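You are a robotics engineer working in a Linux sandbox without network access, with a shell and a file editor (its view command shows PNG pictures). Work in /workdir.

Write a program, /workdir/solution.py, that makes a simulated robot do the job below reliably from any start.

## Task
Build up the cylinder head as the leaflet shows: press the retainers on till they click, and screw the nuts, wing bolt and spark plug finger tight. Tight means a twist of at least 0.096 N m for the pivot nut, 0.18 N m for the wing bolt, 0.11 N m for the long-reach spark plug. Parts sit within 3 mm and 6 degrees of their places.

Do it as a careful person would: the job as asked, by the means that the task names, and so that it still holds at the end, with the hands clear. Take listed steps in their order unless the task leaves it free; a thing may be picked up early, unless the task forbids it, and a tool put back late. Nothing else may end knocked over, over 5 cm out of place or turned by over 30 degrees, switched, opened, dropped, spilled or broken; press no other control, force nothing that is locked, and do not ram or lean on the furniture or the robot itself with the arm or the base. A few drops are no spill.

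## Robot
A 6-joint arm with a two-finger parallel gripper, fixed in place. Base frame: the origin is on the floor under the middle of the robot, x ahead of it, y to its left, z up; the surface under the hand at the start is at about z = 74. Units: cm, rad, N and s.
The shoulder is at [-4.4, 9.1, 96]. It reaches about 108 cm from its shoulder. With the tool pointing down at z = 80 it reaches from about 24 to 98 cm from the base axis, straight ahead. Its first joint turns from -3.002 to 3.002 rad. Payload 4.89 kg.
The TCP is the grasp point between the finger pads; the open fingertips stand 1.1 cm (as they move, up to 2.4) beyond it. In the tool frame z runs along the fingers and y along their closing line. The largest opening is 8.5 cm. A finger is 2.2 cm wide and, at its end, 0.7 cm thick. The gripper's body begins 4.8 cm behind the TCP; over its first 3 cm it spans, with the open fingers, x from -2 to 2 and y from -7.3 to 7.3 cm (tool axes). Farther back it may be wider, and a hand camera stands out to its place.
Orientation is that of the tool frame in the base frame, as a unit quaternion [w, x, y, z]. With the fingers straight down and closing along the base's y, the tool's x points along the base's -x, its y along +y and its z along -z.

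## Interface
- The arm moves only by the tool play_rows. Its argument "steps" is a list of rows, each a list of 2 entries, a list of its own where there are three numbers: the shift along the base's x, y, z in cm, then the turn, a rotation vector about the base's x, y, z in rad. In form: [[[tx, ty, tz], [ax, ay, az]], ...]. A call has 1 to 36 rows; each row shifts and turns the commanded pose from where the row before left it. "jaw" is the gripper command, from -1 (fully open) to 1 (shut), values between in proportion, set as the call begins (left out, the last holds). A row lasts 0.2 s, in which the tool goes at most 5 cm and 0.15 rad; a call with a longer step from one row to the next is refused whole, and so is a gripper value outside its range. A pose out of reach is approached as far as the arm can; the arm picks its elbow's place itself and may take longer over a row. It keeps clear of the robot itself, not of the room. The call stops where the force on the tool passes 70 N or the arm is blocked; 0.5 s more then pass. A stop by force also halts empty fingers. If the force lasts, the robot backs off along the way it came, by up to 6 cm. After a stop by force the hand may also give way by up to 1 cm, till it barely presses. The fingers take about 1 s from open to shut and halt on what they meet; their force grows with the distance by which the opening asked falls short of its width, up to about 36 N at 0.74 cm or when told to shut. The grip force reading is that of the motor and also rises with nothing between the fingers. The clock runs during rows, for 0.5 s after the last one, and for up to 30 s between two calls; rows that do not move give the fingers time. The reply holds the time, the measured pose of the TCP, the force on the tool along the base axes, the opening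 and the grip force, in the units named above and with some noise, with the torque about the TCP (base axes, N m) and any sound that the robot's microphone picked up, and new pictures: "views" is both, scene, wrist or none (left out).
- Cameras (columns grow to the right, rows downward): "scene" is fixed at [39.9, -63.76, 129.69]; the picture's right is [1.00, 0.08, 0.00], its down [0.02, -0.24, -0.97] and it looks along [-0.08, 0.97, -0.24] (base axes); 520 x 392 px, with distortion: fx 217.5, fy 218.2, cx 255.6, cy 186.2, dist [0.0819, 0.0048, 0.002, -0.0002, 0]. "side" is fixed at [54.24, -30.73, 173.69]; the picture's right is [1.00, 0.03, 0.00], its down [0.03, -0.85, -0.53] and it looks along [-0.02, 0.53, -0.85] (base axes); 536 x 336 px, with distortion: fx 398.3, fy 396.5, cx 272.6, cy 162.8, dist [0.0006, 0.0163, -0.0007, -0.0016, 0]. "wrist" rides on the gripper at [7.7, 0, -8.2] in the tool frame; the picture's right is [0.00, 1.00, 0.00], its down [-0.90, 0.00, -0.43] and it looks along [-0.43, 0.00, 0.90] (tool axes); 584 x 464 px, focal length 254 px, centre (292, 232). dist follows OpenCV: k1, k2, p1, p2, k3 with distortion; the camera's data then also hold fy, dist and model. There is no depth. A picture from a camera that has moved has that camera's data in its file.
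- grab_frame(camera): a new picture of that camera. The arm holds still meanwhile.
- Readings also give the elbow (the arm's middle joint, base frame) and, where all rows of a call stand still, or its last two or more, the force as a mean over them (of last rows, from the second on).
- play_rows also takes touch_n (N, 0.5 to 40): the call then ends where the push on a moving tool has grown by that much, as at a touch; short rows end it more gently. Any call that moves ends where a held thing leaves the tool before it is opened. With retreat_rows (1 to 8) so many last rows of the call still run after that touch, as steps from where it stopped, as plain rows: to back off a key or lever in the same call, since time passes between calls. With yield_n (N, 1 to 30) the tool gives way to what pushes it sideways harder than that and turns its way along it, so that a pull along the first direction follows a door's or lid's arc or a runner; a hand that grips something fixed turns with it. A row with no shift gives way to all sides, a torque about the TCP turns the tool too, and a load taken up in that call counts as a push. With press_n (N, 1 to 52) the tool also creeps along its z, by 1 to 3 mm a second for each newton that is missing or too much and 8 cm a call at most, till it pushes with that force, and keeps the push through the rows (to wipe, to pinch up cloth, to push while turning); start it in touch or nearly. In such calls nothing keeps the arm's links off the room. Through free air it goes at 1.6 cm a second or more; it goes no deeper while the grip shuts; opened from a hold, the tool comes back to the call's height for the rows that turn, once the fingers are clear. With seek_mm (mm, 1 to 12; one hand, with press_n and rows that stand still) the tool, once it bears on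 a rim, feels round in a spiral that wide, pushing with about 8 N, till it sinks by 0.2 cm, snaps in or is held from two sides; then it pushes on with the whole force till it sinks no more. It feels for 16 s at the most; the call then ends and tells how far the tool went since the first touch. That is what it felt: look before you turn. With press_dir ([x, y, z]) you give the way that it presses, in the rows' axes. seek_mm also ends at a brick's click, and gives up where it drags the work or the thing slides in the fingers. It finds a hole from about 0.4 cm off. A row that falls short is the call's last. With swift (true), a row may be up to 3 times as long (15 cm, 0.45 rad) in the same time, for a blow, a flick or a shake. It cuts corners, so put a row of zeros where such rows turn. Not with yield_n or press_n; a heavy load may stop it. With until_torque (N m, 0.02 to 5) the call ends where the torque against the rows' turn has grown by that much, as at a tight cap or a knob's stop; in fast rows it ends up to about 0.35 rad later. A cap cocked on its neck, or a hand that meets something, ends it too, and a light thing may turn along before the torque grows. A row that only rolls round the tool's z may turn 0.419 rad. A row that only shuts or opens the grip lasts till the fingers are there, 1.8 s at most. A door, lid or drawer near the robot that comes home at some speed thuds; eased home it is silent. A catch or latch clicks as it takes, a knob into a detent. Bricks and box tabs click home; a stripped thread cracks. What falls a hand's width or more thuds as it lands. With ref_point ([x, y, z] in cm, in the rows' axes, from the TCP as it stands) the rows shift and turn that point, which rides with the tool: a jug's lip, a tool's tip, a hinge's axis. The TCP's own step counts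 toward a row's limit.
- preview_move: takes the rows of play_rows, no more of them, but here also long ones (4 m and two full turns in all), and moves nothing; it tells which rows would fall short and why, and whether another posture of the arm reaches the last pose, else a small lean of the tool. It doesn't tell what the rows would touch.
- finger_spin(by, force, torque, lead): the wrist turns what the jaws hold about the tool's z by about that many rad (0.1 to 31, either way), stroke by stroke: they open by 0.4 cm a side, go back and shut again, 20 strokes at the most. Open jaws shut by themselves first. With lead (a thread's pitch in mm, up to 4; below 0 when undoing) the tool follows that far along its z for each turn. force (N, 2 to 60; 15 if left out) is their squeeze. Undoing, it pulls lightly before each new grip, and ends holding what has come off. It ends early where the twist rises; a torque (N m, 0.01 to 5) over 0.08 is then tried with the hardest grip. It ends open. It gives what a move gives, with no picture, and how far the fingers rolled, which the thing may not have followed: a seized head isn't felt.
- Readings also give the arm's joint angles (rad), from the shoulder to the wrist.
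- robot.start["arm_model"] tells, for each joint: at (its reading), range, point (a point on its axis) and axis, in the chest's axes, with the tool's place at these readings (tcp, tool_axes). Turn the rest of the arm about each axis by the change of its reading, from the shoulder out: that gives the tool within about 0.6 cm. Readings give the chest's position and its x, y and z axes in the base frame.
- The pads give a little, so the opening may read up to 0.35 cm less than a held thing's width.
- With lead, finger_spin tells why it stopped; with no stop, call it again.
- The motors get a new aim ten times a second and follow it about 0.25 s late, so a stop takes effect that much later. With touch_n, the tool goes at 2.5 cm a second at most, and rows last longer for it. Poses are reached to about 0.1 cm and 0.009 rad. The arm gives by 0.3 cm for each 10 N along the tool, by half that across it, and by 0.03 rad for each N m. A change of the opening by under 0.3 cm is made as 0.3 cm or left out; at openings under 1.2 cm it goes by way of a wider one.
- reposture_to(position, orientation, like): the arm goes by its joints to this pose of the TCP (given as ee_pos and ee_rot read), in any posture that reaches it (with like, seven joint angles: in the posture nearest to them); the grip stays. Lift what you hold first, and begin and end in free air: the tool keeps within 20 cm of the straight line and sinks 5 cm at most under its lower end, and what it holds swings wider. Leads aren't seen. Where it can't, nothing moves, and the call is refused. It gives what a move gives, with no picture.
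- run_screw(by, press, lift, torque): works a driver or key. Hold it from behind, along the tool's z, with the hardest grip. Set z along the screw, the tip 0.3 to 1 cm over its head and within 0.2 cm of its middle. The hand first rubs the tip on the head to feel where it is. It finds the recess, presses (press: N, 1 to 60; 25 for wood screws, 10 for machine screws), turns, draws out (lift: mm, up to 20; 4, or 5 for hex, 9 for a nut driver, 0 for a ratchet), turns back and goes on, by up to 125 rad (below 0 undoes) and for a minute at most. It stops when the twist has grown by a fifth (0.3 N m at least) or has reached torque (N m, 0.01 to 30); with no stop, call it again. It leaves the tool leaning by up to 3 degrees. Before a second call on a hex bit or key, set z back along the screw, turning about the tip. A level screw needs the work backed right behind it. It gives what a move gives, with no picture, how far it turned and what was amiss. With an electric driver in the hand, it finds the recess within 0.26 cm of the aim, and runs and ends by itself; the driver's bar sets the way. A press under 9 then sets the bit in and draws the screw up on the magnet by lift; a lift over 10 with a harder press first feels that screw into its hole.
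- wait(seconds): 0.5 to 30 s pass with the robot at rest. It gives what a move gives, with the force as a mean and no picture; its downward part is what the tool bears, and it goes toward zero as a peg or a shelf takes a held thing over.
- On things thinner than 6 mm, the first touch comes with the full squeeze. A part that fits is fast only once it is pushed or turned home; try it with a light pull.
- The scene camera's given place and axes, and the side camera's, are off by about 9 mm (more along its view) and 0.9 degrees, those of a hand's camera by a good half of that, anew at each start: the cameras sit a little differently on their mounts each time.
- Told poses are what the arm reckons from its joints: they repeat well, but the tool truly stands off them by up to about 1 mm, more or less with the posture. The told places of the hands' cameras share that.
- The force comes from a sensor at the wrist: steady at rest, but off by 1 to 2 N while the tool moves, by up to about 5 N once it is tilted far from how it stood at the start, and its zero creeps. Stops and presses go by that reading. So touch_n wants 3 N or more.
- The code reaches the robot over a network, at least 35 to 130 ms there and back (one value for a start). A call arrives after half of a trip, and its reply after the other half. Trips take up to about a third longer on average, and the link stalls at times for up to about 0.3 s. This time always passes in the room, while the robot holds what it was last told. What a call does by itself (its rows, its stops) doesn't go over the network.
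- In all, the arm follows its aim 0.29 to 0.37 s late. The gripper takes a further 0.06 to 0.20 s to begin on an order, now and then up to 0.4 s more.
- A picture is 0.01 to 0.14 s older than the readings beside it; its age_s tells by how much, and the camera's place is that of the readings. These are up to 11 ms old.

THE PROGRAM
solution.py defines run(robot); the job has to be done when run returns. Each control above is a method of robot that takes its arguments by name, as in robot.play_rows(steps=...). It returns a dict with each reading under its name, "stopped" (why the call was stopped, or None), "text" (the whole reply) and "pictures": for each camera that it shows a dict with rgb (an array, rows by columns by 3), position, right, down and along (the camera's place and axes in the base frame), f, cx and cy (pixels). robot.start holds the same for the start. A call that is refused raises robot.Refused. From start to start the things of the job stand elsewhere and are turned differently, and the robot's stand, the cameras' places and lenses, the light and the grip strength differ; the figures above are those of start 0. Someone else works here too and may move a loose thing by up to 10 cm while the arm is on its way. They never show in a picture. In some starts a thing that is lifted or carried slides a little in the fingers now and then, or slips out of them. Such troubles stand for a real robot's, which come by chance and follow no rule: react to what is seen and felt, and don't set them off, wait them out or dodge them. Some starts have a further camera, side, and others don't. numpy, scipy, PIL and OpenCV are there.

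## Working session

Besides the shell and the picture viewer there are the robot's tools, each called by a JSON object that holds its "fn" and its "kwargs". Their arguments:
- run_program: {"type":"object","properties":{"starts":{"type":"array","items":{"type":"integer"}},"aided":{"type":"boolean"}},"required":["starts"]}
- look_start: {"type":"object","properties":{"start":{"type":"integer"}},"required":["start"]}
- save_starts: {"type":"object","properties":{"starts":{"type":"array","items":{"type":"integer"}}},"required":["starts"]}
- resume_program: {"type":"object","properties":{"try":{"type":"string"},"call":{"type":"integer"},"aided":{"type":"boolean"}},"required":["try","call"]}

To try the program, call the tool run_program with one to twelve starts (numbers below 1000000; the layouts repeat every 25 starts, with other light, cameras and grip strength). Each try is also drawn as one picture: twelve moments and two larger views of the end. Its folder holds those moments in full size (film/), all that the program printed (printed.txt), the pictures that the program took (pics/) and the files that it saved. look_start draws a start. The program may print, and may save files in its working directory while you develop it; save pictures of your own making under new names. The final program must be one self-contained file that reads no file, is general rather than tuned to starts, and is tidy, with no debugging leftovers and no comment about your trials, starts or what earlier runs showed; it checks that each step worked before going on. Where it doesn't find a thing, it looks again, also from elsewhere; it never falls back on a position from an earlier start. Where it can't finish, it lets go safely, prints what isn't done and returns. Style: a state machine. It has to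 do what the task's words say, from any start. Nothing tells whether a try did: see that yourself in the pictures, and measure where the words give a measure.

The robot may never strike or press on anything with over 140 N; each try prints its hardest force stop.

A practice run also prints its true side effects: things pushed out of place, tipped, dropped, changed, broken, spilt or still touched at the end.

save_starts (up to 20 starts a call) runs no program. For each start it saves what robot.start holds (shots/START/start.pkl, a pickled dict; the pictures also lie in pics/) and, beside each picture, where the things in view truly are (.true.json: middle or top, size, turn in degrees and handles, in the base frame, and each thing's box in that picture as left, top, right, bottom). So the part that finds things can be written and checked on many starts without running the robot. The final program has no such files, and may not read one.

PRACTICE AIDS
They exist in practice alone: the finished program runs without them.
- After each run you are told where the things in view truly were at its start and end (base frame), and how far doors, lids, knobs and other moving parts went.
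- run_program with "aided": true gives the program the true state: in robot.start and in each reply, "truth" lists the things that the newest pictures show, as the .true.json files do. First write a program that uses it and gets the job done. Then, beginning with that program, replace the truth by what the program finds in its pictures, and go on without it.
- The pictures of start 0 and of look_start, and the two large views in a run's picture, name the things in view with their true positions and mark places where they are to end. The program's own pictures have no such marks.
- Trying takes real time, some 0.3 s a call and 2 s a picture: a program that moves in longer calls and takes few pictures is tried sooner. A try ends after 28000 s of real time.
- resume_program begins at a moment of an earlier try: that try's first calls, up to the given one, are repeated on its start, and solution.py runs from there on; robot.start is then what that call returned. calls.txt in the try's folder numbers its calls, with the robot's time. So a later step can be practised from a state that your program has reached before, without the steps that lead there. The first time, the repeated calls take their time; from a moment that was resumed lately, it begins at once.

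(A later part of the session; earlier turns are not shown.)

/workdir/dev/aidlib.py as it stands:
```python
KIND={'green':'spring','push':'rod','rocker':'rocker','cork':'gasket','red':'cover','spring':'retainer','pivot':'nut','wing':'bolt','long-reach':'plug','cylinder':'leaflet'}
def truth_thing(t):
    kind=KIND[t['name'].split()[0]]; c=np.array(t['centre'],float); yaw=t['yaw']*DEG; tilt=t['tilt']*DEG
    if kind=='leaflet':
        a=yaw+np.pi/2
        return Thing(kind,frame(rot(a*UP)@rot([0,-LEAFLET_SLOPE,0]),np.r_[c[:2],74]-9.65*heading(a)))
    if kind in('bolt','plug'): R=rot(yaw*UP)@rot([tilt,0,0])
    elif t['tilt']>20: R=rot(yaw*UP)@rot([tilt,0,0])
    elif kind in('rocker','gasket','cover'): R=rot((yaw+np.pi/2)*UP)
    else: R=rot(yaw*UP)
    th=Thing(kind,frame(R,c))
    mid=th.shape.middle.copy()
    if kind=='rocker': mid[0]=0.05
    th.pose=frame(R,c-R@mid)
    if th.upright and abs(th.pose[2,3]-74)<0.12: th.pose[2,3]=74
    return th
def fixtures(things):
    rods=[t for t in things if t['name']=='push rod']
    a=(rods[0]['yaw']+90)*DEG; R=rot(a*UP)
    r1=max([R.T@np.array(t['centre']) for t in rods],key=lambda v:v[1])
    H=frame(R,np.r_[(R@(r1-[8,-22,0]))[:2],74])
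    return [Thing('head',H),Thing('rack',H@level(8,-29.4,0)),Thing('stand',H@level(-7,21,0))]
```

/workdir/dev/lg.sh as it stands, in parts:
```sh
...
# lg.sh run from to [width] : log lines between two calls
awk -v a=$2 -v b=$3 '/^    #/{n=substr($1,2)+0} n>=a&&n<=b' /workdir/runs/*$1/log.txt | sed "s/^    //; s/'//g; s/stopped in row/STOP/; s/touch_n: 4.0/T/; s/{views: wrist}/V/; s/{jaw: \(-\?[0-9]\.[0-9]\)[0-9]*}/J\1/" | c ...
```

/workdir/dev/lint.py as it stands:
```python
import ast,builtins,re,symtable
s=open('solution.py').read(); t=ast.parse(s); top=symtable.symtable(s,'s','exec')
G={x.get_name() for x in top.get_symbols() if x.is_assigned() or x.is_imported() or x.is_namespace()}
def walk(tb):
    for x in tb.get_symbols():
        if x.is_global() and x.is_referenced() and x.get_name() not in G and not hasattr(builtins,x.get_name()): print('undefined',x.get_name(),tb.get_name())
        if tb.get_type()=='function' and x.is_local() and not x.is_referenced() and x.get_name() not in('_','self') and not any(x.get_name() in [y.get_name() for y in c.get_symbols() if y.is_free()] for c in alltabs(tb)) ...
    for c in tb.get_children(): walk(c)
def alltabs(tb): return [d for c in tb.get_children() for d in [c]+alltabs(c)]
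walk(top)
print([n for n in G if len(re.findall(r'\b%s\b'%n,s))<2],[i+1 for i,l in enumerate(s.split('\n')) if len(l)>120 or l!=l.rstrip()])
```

```bash
cd /workdir && awk '/^== fasten .* bolt/{on=1} /^== check .* bolt/{on=0} on' runs/055_start1177/log.txt | sed "s/{'touch_n': //; s/stopped in row/S/; s/: the force.*//; s/ f([^)]*)//; s/ t[0-9]* / /" | cut -c1-110 | awk 'NR<16'; for r in runs/055*; do awk '/^== fasten .* bolt/{on=1} /^== check .* bolt/{on=0} on&&/until_torque/' $r/log.txt | grep -o " w[0-9.]*" | tr -d 'w\n'; echo; done
python - <<'EOF'
import glob,re,collections,numpy as np
C=collections.defaultdict(list)
for f in sorted(glob.glob('runs/0[345]*/log.txt')):
    if int(f[5:8])<36: continue
    prev=''
    for l in open(f):
        if l.startswith('INS ') :
            p=l.split(); z=float(p[5][2:-1].split(',')[2])
            if z<2.5: C[(p[1],p[2])].append((z,'stopped' in prev))
        prev=l
for k,v in sorted(C.items()):
    z=np.array(v); print(k,len(v),np.percentile(z[:,0],[0,5,50,95,100]).round(2),'no touch',int((z[:,1]==0).sum()))
EOF
grep -h "^HAND bolt" runs/0[45]*/log.txt | cut -c11-130 | awk 'NR%2==0' | head -40
```

```text
== fasten #1082 bolt cpu 311 rss 391
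    #1083 n28 {'jaw': -0.08235294117647052} p(61.08,-4.99,102.55) w4.59 tq0.01 r-1.64  
    #1084 n17 4.0} p(61.09,-4.96,97.67) w4.59 tq0.00 r-1.65  
    #1085 n6 4.0} p(61.06,-4.99,96.64) w4.59 tq0.03 r-1.65  
    #1086 n1  p(61.06,-4.99,96.64) w4.59 tq0.03 r-1.65  
    #1087 n1  p(61.06,-4.99,96.64) w4.59 tq0.03 r-1.65  
    #1088 n1  p(61.06,-4.99,96.64) w4.59 tq0.02 r-1.65  
    #1089 n1  p(61.06,-4.99,96.64) w4.59 tq0.03 r-1.65  
    #1090 n1 {'jaw': 1.0} p(60.99,-4.99,96.60) w0.41 tq0.00 r-1.65  
    #1091 n1  p(60.99,-4.99,96.60) w0.41 tq-0.01 r-1.65  
    #1092 n15 {'until_torque': 0.06} p(61.06,-4.92,96.54) w0.41 tq0.04 r2.70  
    #1093 n1 {'jaw': -0.08235294117647052} p(61.06,-4.91,96.54) w4.59 tq0.01 r2.71  
    #1094 n8  p(61.09,-5.05,96.64) w4.59 tq-0.02 r-0.44  
    #1095 n1  p(61.08,-5.02,96.55) w4.59 tq0.00 r-0.44  
    #1096 n1 {'jaw': 1.0} p(61.08,-4.91,96.55) w0.41 tq-0.02 r-0.43  
 0.39 0.39 0.39 0.39 0.39 0.39 0.39 0.39 0.39 0.39 0.39 0.39
 0.41 0.41 0.41 0.41 0.41 0.41 0.41 0.41 0.41 0.41 0.41 0.41 0.41 0.41
 0.39 0.39 0.39 0.39 0.39 0.39 0.39 0.39 0.39 0.39 0.39 0.39 0.39 0.39


 0.42 0.42 0.42 0.42 0.42 0.42 0.42 0.42 0.42 0.42 0.42 0.42 0.42 0.42 0.42
 0.41 0.41 0.41 0.41 0.41 0.41 0.41 0.41 0.41 0.41 0.41 0.41
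 0.41 0.41 0.41 0.41 0.41 0.41 0.41 0.41 0.41 0.41 0.41 0.41 0.41 0.41 0.41
('bolt', 'rack') 15 [-0.57 -0.46  0.02  0.1   0.11] no touch 5
('bolt', 'seat') 46 [-0.24 -0.18 -0.08  0.08  0.23] no touch 1
('bolt', 'table') 22 [-0.22 -0.16 -0.09  0.07  0.34] no touch 0
('cover', 'seat') 50 [-0.16 -0.13 -0.09 -0.06 -0.04] no touch 0
('cover', 'table') 4 [-0.63 -0.6  -0.23  0.14  0.18] no touch 1
('gasket', 'seat') 67 [-0.18 -0.01  0.11  0.19  0.21] no touch 0
('gasket', 'table') 49 [-0.66 -0.66 -0.5   0.38  0.92] no touch 23
('nut', 'seat') 136 [0.01 0.12 0.18 0.23 0.33] no touch 0
('nut', 'table') 7 [-0.28 -0.24 -0.12  0.03  0.09] no touch 0
('plug', 'seat') 46 [-0.06 -0.01  0.03  0.09  0.15] no touch 0
('plug', 'table') 18 [-0.2  -0.16 -0.11 -0.04 -0.03] no touch 0
('retainer', 'seat') 137 [0.02 0.05 0.1  0.15 0.25] no touch 0
('retainer', 'table') 17 [-0.12 -0.11 -0.02  0.41  0.47] no touch 0
('rocker', 'seat') 147 [-0.06 -0.01  0.02  0.07  0.11] no touch 0
('rocker', 'table') 42 [-0.15 -0.14 -0.09  0.27  0.46] no touch 0
('rod', 'seat') 149 [-0.08  0.06  0.12  0.27  1.34] no touch 0
('rod', 'table') 3 [-0.61 -0.6  -0.54 -0.14 -0.1 ] no touch 2
('spring', 'seat') 138 [-0.22 -0.1   0.01  0.05  0.08] no touch 12
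('spring', 'table') 11 [-0.17 -0.16 -0.08  0.26  0.27] no touch 0
change(0.02,-0.02,0.02) rot(0.03,-0.02,-0.02) prior-err (0.15,0.06,0.02) tilt 0/1 err (0.17,0.04,0.04) tilt 0/1
change(-0.14,0.05,0.43) rot(-0.20,-0.86,0.16) prior-err (0.04,-0.12,-0.08) tilt 0/1 err (-0.04,-0.10,0.30) tilt 1/1
change(-0.23,-0.03,-0.16) rot(0.04,-0.21,-0.05) prior-err (0.11,0.04,0.08) tilt 0/0 err (-0.11,0.02,-0.10) tilt 0/0
change(-0.02,-0.02,-0.01) rot(0.09,-0.02,-0.07) prior-err (0.16,0.05,-0.00) tilt 0/0 err (0.14,0.04,-0.02) tilt 0/0
change(-0.19,-0.02,-0.15) rot(0.06,-0.26,-0.05) prior-err (0.21,-0.00,0.09) tilt 0/0 err (0.04,-0.01,-0.08) tilt 0/0
change(-0.07,-0.01,-0.03) rot(-0.02,0.09,0.05) prior-err (-0.09,-0.04,0.08) tilt 85/86 err (-0.17,-0.04,0.04) tilt 85/86
change(0.08,-0.03,0.04) rot(0.06,0.11,0.01) prior-err (-0.06,0.11,0.02) tilt 0/1 err (0.01,0.09,0.07) tilt 1/1
change(-0.15,0.13,0.29) rot(-0.46,-0.33,0.40) prior-err (0.12,-0.10,-0.09) tilt 0/1 err (-0.01,-0.03,0.18) tilt 1/1
change(0.03,0.01,0.03) rot(-0.04,-0.03,0.04) prior-err (0.10,-0.03,-0.07) tilt 0/0 err (0.13,-0.02,-0.05) tilt 0/0
change(0.05,-0.03,0.03) rot(0.09,-0.02,-0.08) prior-err (0.12,-0.05,0.12) tilt 0/0 err (0.17,-0.06,0.16) tilt 0/0
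change(0.02,0.06,0.02) rot(-0.02,-0.01,0.21) prior-err (0.06,-0.00,-0.02) tilt 85/85 err (0.08,0.04,0.00) tilt 85/85
change(0.01,0.01,0.02) rot(-0.01,0.01,0.05) prior-err (0.12,-0.02,-0.03) tilt 85/85 err (0.13,-0.01,-0.01) tilt 85/85
change(0.04,0.01,0.02) rot(-0.06,0.00,-0.02) prior-err (-0.05,0.27,-0.06) tilt 0/4 err (-0.01,0.27,-0.03) tilt 0/4
change(0.01,-0.01,0.02) rot(0.01,-0.04,0.00) prior-err (-0.61,0.38,0.16) tilt 1/11 err (-0.60,0.37,0.18) tilt 1/11
change(0.03,0.10,0.02) rot(-0.27,-0.02,0.23) prior-err (0.10,0.02,0.02) tilt 0/1 err (0.13,0.09,0.05) tilt 1/1
change(0.06,-0.05,0.04) rot(0.22,0.02,-0.24) prior-err (0.05,0.06,-0.02) tilt 0/1 err (0.11,0.04,0.02) tilt 0/1
change(-0.15,0.01,-0.08) rot(0.01,-0.33,-0.02) prior-err (0.11,0.04,0.02) tilt 0/0 err (-0.02,0.05,-0.08) tilt 1/0
change(0.01,0.02,0.01) rot(-0.00,-0.03,0.00) prior-err (0.06,-0.01,0.12) tilt 0/0 err (0.07,0.01,0.13) tilt 0/0
change(0.02,0.00,0.01) rot(0.00,-0.03,-0.04) prior-err (-0.10,-0.15,-0.10) tilt 85/85 err (-0.08,-0.15,-0.09) tilt 85/85
change(-0.23,-0.11,0.32) rot(0.37,-2.56,-0.39) prior-err (0.04,0.08,0.13) tilt 0/2 err (-0.04,0.01,0.29) tilt 3/2
change(0.03,-0.09,0.02) rot(0.44,-0.02,-0.35) prior-err (0.12,0.14,-0.08) tilt 0/1 err (0.15,0.09,-0.06) tilt 1/1
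change(-0.02,0.01,-0.02) rot(-0.05,0.01,0.05) prior-err (-0.07,-0.10,0.29) tilt 0/11 err (-0.08,-0.10,0.27) tilt 0/11
change(0.01,-0.02,0.03) rot(0.05,-0.01,-0.04) prior-err (0.06,-0.08,0.07) tilt 0/0 err (0.07,-0.10,0.10) tilt 0/0
change(0.03,0.08,0.02) rot(-0.49,-0.01,0.30) prior-err (0.08,-0.02,0.10) tilt 0/1 err (0.11,0.02,0.12) tilt 1/1
change(-0.03,-0.01,-0.22) rot(-0.01,-0.35,-0.00) prior-err (0.15,-0.10,0.06) tilt 0/0 err (0.15,-0.12,-0.18) tilt 0/0
change(0.02,0.01,0.02) rot(-0.01,0.09,0.04) prior-err (0.02,-0.05,-0.01) tilt 85/85 err (0.04,-0.04,0.02) tilt 85/85
change(-0.01,-0.01,0.02) rot(0.14,-0.11,-0.98) prior-err (-0.02,0.14,-0.03) tilt 0/0 err (-0.02,0.14,-0.02) tilt 0/0
change(-0.03,-0.01,-0.01) rot(0.00,0.05,0.10) prior-err (-0.13,-0.04,-0.01) tilt 85/85 err (-0.16,-0.04,-0.03) tilt 85/8
change(0.00,-0.03,0.02) rot(0.20,-0.08,-0.38) prior-err (0.04,0.05,0.05) tilt 0/1 err (0.05,0.03,0.07) tilt 0/1
change(-0.08,0.01,-0.11) rot(-0.07,0.04,0.06) prior-err (0.04,-0.04,0.05) tilt 0/0 err (-0.05,-0.04,-0.06) tilt 0/0
change(0.02,-0.02,0.02) rot(0.02,0.06,-0.25) prior-err (0.03,-0.01,0.06) tilt 85/85 err (0.05,-0.01,0.08) tilt 85/85
change(-0.01,0.00,0.01) rot(-0.08,-0.10,0.22) prior-err (0.07,-0.04,0.03) tilt 0/0 err (0.06,-0.05,0.03) tilt 0/0
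change(0.03,0.15,0.06) rot(-0.68,-0.12,0.74) prior-err (-0.00,-0.05,-0.03) tilt 0/1 err (0.04,0.02,0.02) tilt 1/1
change(0.02,-0.03,0.01) rot(0.01,0.00,-0.10) prior-err (-0.08,-0.09,0.03) tilt 85/85 err (-0.06,-0.10,0.04) tilt 85/85
change(0.01,0.23,0.01) rot(-1.43,-0.03,-0.44) prior-err (0.08,-0.19,-0.19) tilt 0/2 err (0.09,-0.08,-0.18) tilt 2/2
change(0.05,0.02,0.07) rot(-0.08,-0.11,0.14) prior-err (-0.05,0.05,-0.17) tilt 0/0 err (0.00,0.06,-0.11) tilt 0/0
change(0.01,0.05,0.05) rot(-0.20,-0.13,0.23) prior-err (-0.10,0.05,-0.03) tilt 0/0 err (-0.08,0.08,0.01) tilt 0/0
change(0.02,0.15,0.06) rot(-0.61,-0.13,0.61) prior-err (-0.06,-0.08,-0.01) tilt 0/1 err (-0.03,-0.00,0.04) tilt 1/1
change(-0.01,-0.10,0.02) rot(0.59,-0.11,-0.51) prior-err (-0.11,0.11,0.02) tilt 0/1 err (-0.10,0.08,0.04) tilt 1/1
change(-0.01,0.12,0.04) rot(-0.53,-0.16,0.64) prior-err (0.07,-0.01,0.00) tilt 0/1 err (0.07,0.04,0.03) tilt 1/1
```

```bash
cd /workdir; cmp solution.py dev/sol_058.py && echo same; python dev/lint.py | tail -1; wc -l solution.py; grep -n "HOLDS" -A 32 src/30_bench.py | head -90
```

```text
same
[] []
2445 solution.py
```

```bash
cd /workdir; ls src; wc -l src/*; cat dev/build.sh
```

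```text
10_geometry.py
20_arm.py
30_bench.py
40_planner.py
50_vision.py
55_search.py
57_change.py
58_eyes.py
60_job.py
   130 src/10_geometry.py
   188 src/20_arm.py
   322 src/30_bench.py
   410 src/40_planner.py
   278 src/50_vision.py
   114 src/55_search.py
   111 src/57_change.py
   223 src/58_eyes.py
   669 src/60_job.py
  2445 total
#!/bin/bash
# build.sh final | build.sh [kind,kind,...] [drop kinds] [chance] [late]
cd /workdir
if [ "$1" = final ]; then cat src/[1-9]*.py > solution.py; else (cat src/[1-9]*.py dev/aidlib.py; echo "ONLY='$1'.split(',') if '$1' else None"; cat dev/log.py; if [ -n "$2" ]; then echo "DROP='$2'; CHANCE=${3:-1}; LATE=${4:-0}; REPEAT=${5:-1}"; cat dev/drop.py; fi) > solution.py; fi
python -c "import ast;ast.parse(open('solution.py').read())" && python -m pyflakes solution.py 2>/dev/null | head; wc -l solution.py
```

```bash
cd /workdir; cat src/30_bench.py
```

```text
# ---------------------------------------------------------------------------------------------
# Shapes
# ---------------------------------------------------------------------------------------------


class Solid:
    """A convex body between two level outlines. The camera looks for its edges unless it is
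    'plain'; a 'mark' is only a line on another body."""

    def __init__(self, bottom, top, z0, z1, role="body"):
        self.low = np.c_[bottom, np.full(len(bottom), z0)]
        self.high = np.c_[top, np.full(len(top), z1)]
        self.role = role
        self.round = False

    def moved(self, pose):
        self.low, self.high = apply(pose, self.low), apply(pose, self.high)
        return self

    def faces(self):
        """The normals of the sides, the bottom and the top, and a point on each."""
        sides = unit(np.cross(np.roll(self.low, -1, 0) - self.low, self.high - self.low))
        up = unit(np.cross(self.low, np.roll(self.low, -1, 0)).sum(0))
        return np.vstack([sides, -up, up]), np.vstack([self.low, self.low[0], self.high[0]])

    def points(self):
        """Points all over the sides."""
        rings = np.linspace(self.low, self.high, int(np.linalg.norm(self.high[0] - self.low[0]) / 1.5) + 2)
        if self.round:
            return rings[:, ::4].reshape(-1, 3)
        return np.vstack([np.linspace(a, b, int(np.linalg.norm(b - a) / 2.5) + 1, endpoint=False)
                          for ring in rings for a, b in zip(ring, np.roll(ring, -1, 0))])

    def edges(self, spacing):
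        """Rows of a point on an edge, the edge's direction and the normals of its two faces."""
        *sides, down, up = self.faces()[0]
        lines = []
        for k, side in enumerate(sides):
            following = (k + 1) % len(sides)
            lines.append((self.high[k], self.high[following], side, up))
            if self.role == "body":
                lines.append((self.low[k], self.low[following], side, down))
                lines.append((self.low[k], self.high[k], sides[k - 1], side))
        rows = []
        for a, b, first, second in lines:
            count = int(np.linalg.norm(b - a) / spacing + 0.7)
            rows += [(a + (b - a) * (k + 0.5) / count, unit(b - a), first, second) for k in range(count)]
        return rows


def polygon(width, sides):
    """The outline of a regular polygon, by its width across the flats."""
    angles = (np.arange(sides) + 0.5) * 2 * np.pi / sides
    return width / 2 / np.cos(np.pi / sides) * np.c_[np.cos(angles), np.sin(angles)]


def oblong(half_x, half_y, corner=0.0):
    """The outline of a rectangle with rounded corners."""
    steps = np.linspace(0, np.pi / 2, 4) if corner else [0.0]
    return np.array([np.array([sx * (half_x - corner), sy * (half_y - corner)])
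                     + corner * heading(k * np.pi / 2 + step)[:2]
                     for k, (sx, sy) in enumerate([(1, 1), (-1, 1), (-1, -1), (1, -1)]) for step in steps])


def prism(outline, z0, z1, at=(0, 0), role="body"):
    outline = np.add(outline, at)
    return Solid(outline, outline, z0, z1, role)


def drum(width, z0, z1, at=(0, 0), top=None, role="body"):
    sides = 20 if width > 1 else 16
    solid = Solid(polygon(width, sides) + at, polygon(top or width, sides) + at, z0, z1, role)
    solid.round = True
    return solid


def mark(outline, z, at=(0, 0)):
    return prism(outline, z - 0.01, z, at, "mark")


def hole(width, z, at=(0, 0)):
    return mark(polygon(width, 12 if width > 0.7 else 8), z, at)


class Shape:
    """Solids joined to one thing, with points along the edges that a camera can see of it."""

    def __init__(self, solids, spacing=0.25, margin=0.0):
        self.margin = margin
        self.bodies = [solid for solid in solids if solid.role != "mark"]
        faces = [solid.faces() for solid in self.bodies]
        self.normals = np.vstack([normals for normals, _ in faces])
        self.offsets = np.concatenate([(normals * points).sum(1) for normals, points in faces])
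        self.firsts = np.cumsum([0] + [len(normals) for normals, _ in faces[:-1]])
        self.corners = [np.vstack([solid.low, solid.high]) for solid in self.bodies]
        low = np.array([corners.min(0) for corners in self.corners])
        high = np.array([corners.max(0) for corners in self.corners])
        self.centres, self.halves = (low + high) / 2, (high - low) / 2
        self.round = np.array([solid.round for solid in self.bodies])
        self.middle = (low.min(0) + high.max(0)) / 2
        self.radius = np.linalg.norm(np.vstack(self.corners) - self.middle, axis=1).max()
        edges, marks = [np.array([row for solid in solids if solid.role == role
                                  for row in solid.edges(spacing)]).reshape(-1, 4, 3)
                        for role in ("body", "mark")]
        point, _, first, second = edges.transpose(1, 0, 2)
        buried = sum(self.contains(point + 0.02 * way) for way in (first + second, first - second, second - first))
        self.edges = np.vstack([edges[buried % 2 == 0], marks])

    def contains(self, points):
        heights = points @ self.normals.T - self.offsets
        return (np.maximum.reduceat(heights, self.firsts, 1) < 0).any(1)

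    def hides(self, points, eye):
        """Whether the shape stands between each point and the eye."""
        near = points @ self.normals.T - self.offsets + 0.02
        far = eye @ self.normals.T - self.offsets + 0.02
        share = near / np.where(near == far, 1e-9, near - far)
        enter = np.where(near > 0, np.where(far > 0, 2, share), 0)
        leave = np.where(far > 0, share, 1)
        return (np.maximum.reduceat(enter, self.firsts, 1) < np.minimum.reduceat(leave, self.firsts, 1)).any(1)

    def outline(self, eye):
        """Which edge points show from the eye: creases, and the contours of round faces."""
        point, _, first, second = self.edges.transpose(1, 0, 2)
        a, b = ((eye - point) * first).sum(1) > 0, ((eye - point) * second).sum(1) > 0
        shown = np.flatnonzero(np.where((first * second).sum(1) > 0.8, a != b, a | b))
        return shown[~self.hides(point[shown], eye)]

    def distance(self, points):
        """How far each point is from the boxes and drums round the bodies; negative inside."""
        offset = np.abs(points[..., None, :] - self.centres)
        excess = offset - self.halves
        radial = np.hypot(offset[..., 0], offset[..., 1]) - self.halves[:, 0]
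        excess[..., 0] = np.where(self.round, radial, excess[..., 0])
        excess[..., 1] = np.where(self.round, -99, excess[..., 1])
        each = np.linalg.norm(np.maximum(excess, 0), axis=-1) + np.minimum(excess.max(-1), 0)
        return each.min(-1) - self.margin


# ---------------------------------------------------------------------------------------------
# What stands on the bench
# ---------------------------------------------------------------------------------------------

# The head's frame has its origin on the table under the centre post, x toward the valves and the
# plug hole toward -y. A part's frame has its origin at the end that goes on first and its z upward
# when fitted; a rocker's x points to its tapered end.
SIDES = (-2.6, 2.6)
VALVE_X, SOCKET_X = 2.6, -2.4
PLUG_HOLE = (0.0, -9.0)
STUD_TOP = 16.0
FLANGE = (5.38, 5.78)
RACK_HOLES = {"rod": [(0, 7.45), (0, 2.95)], "bolt": [(0, -2.03)], "plug": [(0, -7.32)]}
STAND_HEIGHT = 1.4
LEAFLET_SLOPE = 54 * DEG
WING = np.array([(0.3, 8.2), (1.1, 8.2), (1.75, 8.95), (1.73, 9.72), (1.0, 9.76), (0.3, 9.05)])
STANDING = frame()
ON_EDGE = frame(rot([np.pi / 2, 0, 0]))
FLIPPED = frame(rot([np.pi, 0, 0]))

SHAPES = {
    "spring": Shape([drum(2.21, 0, 2.37), hole(1.68, 2.37)]),
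    "retainer": Shape([drum(1.55, 0, 0.3), drum(2.31, 0.3, 1.07), hole(0.7, 1.07), hole(0.7, 0).moved(FLIPPED)]),
    "nut": Shape([prism(polygon(1.66, 6), 0.03, 1.14), hole(0.95, 1.2), hole(1.6, 1.2)]),
    "rod": Shape([drum(0.55, 0.2, 10.25)], 0.32),
    "rocker": Shape([drum(1.87, 0.47, 1.33), drum(1.5, 0, 1.33, (-2.42, 0)), hole(0.97, 1.33),
                     prism([(-2.42, -0.74), (0, -0.74), (0, 0.74), (-2.42, 0.74)], 0.47, 1.33),
                     prism([(0, -0.85), (3.13, -0.41), (3.13, 0.41), (0, 0.85)], 0.47, 1.33),
                     prism(oblong(0.35, 0.3), 0, 0.47, (2.6, 0)),
                     hole(0.97, -0.47).moved(FLIPPED), hole(0.9, 0, (-2.42, 0)).moved(FLIPPED)]),
    "gasket": Shape([prism(oblong(0.35, 5.3), 0, 0.27, (x, 0), "plain") for x in (-5.03, 5.03)]
                    + [prism(oblong(4.9, 0.35), 0, 0.27, (0, y), "plain") for y in (-5.45, 5.45)]
                    + [mark(oblong(5.39, 5.8, 0.8), 0.28), mark(oblong(4.68, 5.09, 0.55), 0.28)], 0.45),
    "cover": Shape([Solid(oblong(5.36, 5.76, 0.7), oblong(4.74, 5.14, 0.7), 0, 6.5),
                    prism(oblong(1.68, 2.3, 0.6), 6.5, 8.07), hole(0.7, 8.07)], 0.35),
    "bolt": Shape([drum(0.55, 0.23, 7.75), drum(1.62, 7.75, 7.95), drum(1.06, 7.95, 9.0)]
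                  + [prism(WING, -0.2, 0.2).moved(level(0, 0, 0, yaw) @ ON_EDGE) for yaw in (0, np.pi)]),
    "plug": Shape([drum(1.35, 0, 1.87), drum(1.92, 1.87, 2.95), prism(polygon(2.1, 6), 2.95, 4.02),
                   drum(1.3, 4.02, 7.2, top=1.02), drum(0.45, 7.2, 8.1)]),
    "head": Shape([prism(oblong(7, 10), 0, 0.65, (0, -2.2)),
                   prism(oblong(5.2, 5.6, 1), 0.65, 9.4, role="plain"),
                   prism(oblong(*FLANGE), 9.4, 10.03), drum(1.78, 10.03, 12.03), hole(1.3, 12.03),
                   mark(oblong(4.62, 5.02, 0.5), 10.7), mark(oblong(4.42, 4.82, 0.3), 10.7),
                   prism(oblong(2, 2.65), 0.65, 4.4, (0, -7.65), "plain"),
                   prism(oblong(3.6, 3.4), 4.4, 7.7, (0, -8.4), "plain"),
                   prism(oblong(1.9, 2.9), 7.7, 8.47, (0, -7.9), "plain"), hole(1.5, 8.47, PLUG_HOLE),
                   prism(oblong(3.1, 1.5), 4.7, 9.3, (0, 6.5), "plain")]
                  + [prism(oblong(0.1, 4.9), 10, 10.4, (x, 0), "plain") for x in (-4.52, 4.52)]
                  + [prism(oblong(4.5, 0.1), 10, 10.4, (0, y), "plain") for y in (-4.92, 4.92)]
                  + [drum(1.1, 0.65, 1.2, (x, y), role="plain") for x in (-6.1, 6.1) for y in (-11.15, 6.8)]
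                  + [solid for y in SIDES for solid in (
                      drum(1.3, 10, 10.55, (SOCKET_X, y), role="plain"), hole(1.0, 10.6, (SOCKET_X, y)),
                      drum(1.4, 10, 13.6, (0, y), role="plain"), drum(0.78, 13.6, STUD_TOP, (0, y)),
                      drum(0.6, 10, 13.5, (VALVE_X, y), role="plain"))], 0.3),
    "rack": Shape([prism(oblong(1.67, 9.46), 0, 3), hole(0.72, 3, *RACK_HOLES["bolt"]),
                   hole(1.5, 3, *RACK_HOLES["plug"])], 0.3),
    "stand": Shape([prism(oblong(6, 4.3), 0, STAND_HEIGHT, role="plain")]),
    "leaflet": Shape([prism(oblong(16.4, 21), -25, 0, (16.4, 0), "plain"),
                      mark(oblong(16.4, 21), 0.01, (16.4, 0))], 1.0, margin=0.5),
}
GASKET_RING = np.array(mark(oblong(5.04, 5.45, 0.7), 0.24).edges(0.4))[:, 0]
NAMES = {"spring": "valve spring", "retainer": "spring retainer", "rod": "push rod", "rocker": "rocker arm",
         "nut": "pivot nut", "gasket": "cover gasket", "cover": "rocker cover", "bolt": "wing bolt",
         "plug": "spark plug"}
SHAFTS = ("rod", "bolt", "plug")
REVERSIBLE = ("spring", "rod", "nut", "gasket")


def grounded(kind, rotation, lift=0.0):
    """The pose in which a part, turned so, just touches the ground."""
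    return frame(rotation, (lift - (np.vstack(SHAPES[kind].corners) @ rotation[2]).min()) * UP)


def lying(kind, roll=0.0, lift=0.0):
    """A part's pose on its side, with its top end toward +x. The bolt rests on its collar."""
    pitch = 4.8 * DEG if kind == "bolt" else 0.0
    return grounded(kind, rot([0, np.pi / 2 - pitch, 0]) @ rot(roll * UP), lift)


def overturned(kind):
    return grounded(kind, FLIPPED[:3, :3])


class Thing:
    """Something on the bench. It is askew if it need not lie flat on the table."""

    def __init__(self, kind, pose, shape=None, askew=False):
        self.kind, self.pose = kind, pose
        self.shape = shape or SHAPES[kind]
        self.fitted, self.askew = False, askew
        self.failed_grasps = []

    @property
    def middle(self):
        return apply(self.pose, self.shape.middle)

    @property
    def upright(self):
        return self.pose[2, 2] > 0.95

    @property
    def on_its_side(self):
        return abs(self.pose[2, 2]) < 0.7

    @property
    def upside_down(self):
        return self.pose[2, 2] <= -0.7

    @property
    def roll(self):
        """How a thing on its side is turned about its own axis."""
        return azimuth(self.pose[2, :2] * (-1, 1))

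    @property
    def bottom(self):
        return apply(self.pose, np.vstack(self.shape.corners))[:, 2].min()

    @property
    def top(self):
        return apply(self.pose, np.vstack(self.shape.corners))[:, 2].max()

    def points(self):
        """Points all over the thing's bodies, in its own frame."""
        return np.vstack([solid.points() for solid in self.shape.bodies])

    def distance(self, points):
        return self.shape.distance(apply(inverse(self.pose), points))

    def hides(self, points, eye):
        back = inverse(self.pose)
        return self.shape.hides(apply(back, points), apply(back, eye))


class Bench:
    """The table's height, the things found on it and the outline of the area that they cover."""

    def __init__(self, table):
        self.table = table
        self.things, self.unseen, self.mirages = [], [], []
        self.area = None

    def all(self, kind):
        return [thing for thing in self.things if thing.kind == kind]

    def loose(self, kind):
        return [thing for thing in self.all(kind) if not thing.fitted]

    @property
    def head(self):
        return self.all("head")[0]

    def outline_area(self):
        """Notes the area among the things, which is sure to be on the table."""
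        spots = [thing.pose[:2, 3] for thing in self.things]
        self.area = cv2.convexHull(np.array(spots, np.float32))

    def room_round(self, thing):
        """How near the thing comes to another one; negative if they overlap."""
        return self.distance(apply(thing.pose, thing.points()), [thing, *self.unseen]).min()

    def admits(self, thing):
        """Whether the thing can be where it seems to be. A shaft may stand in a hole, the gasket may
        lie round things or hang between the head's fins, and other parts may sit round the head's
        studs or in the gasket's stand."""
        if thing.kind in SHAFTS and thing.upright:
            return True
        hollow = self.all("stand") + self.unseen
        apart = self.distance(thing.middle + [0 * UP, 0.4 * UP], [thing, *self.all("head"), *hollow]).min()
        sunk = np.mean(self.distance(apply(thing.pose, thing.points()), [thing, *hollow]) < -0.6)
        return ((sunk < 0.15 if thing.kind == "gasket" else apart > 0.15 and not sunk)
                and thing.bottom > self.table - 0.4
                and all(np.linalg.norm(thing.middle - point) > 1.5 for point in self.mirages))

    def distance(self, points, skip=(), limit=9.0):
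        """How far each point is from the nearest thing, up to a limit."""
        nearest = np.full(np.shape(points)[:-1], limit)
        for thing in self.things + self.unseen:
            if thing not in skip:
                close = np.linalg.norm(points - thing.middle, axis=-1) < thing.shape.radius + limit
                nearest[close] = np.minimum(nearest[close], thing.distance(points[close]))
        return nearest
```

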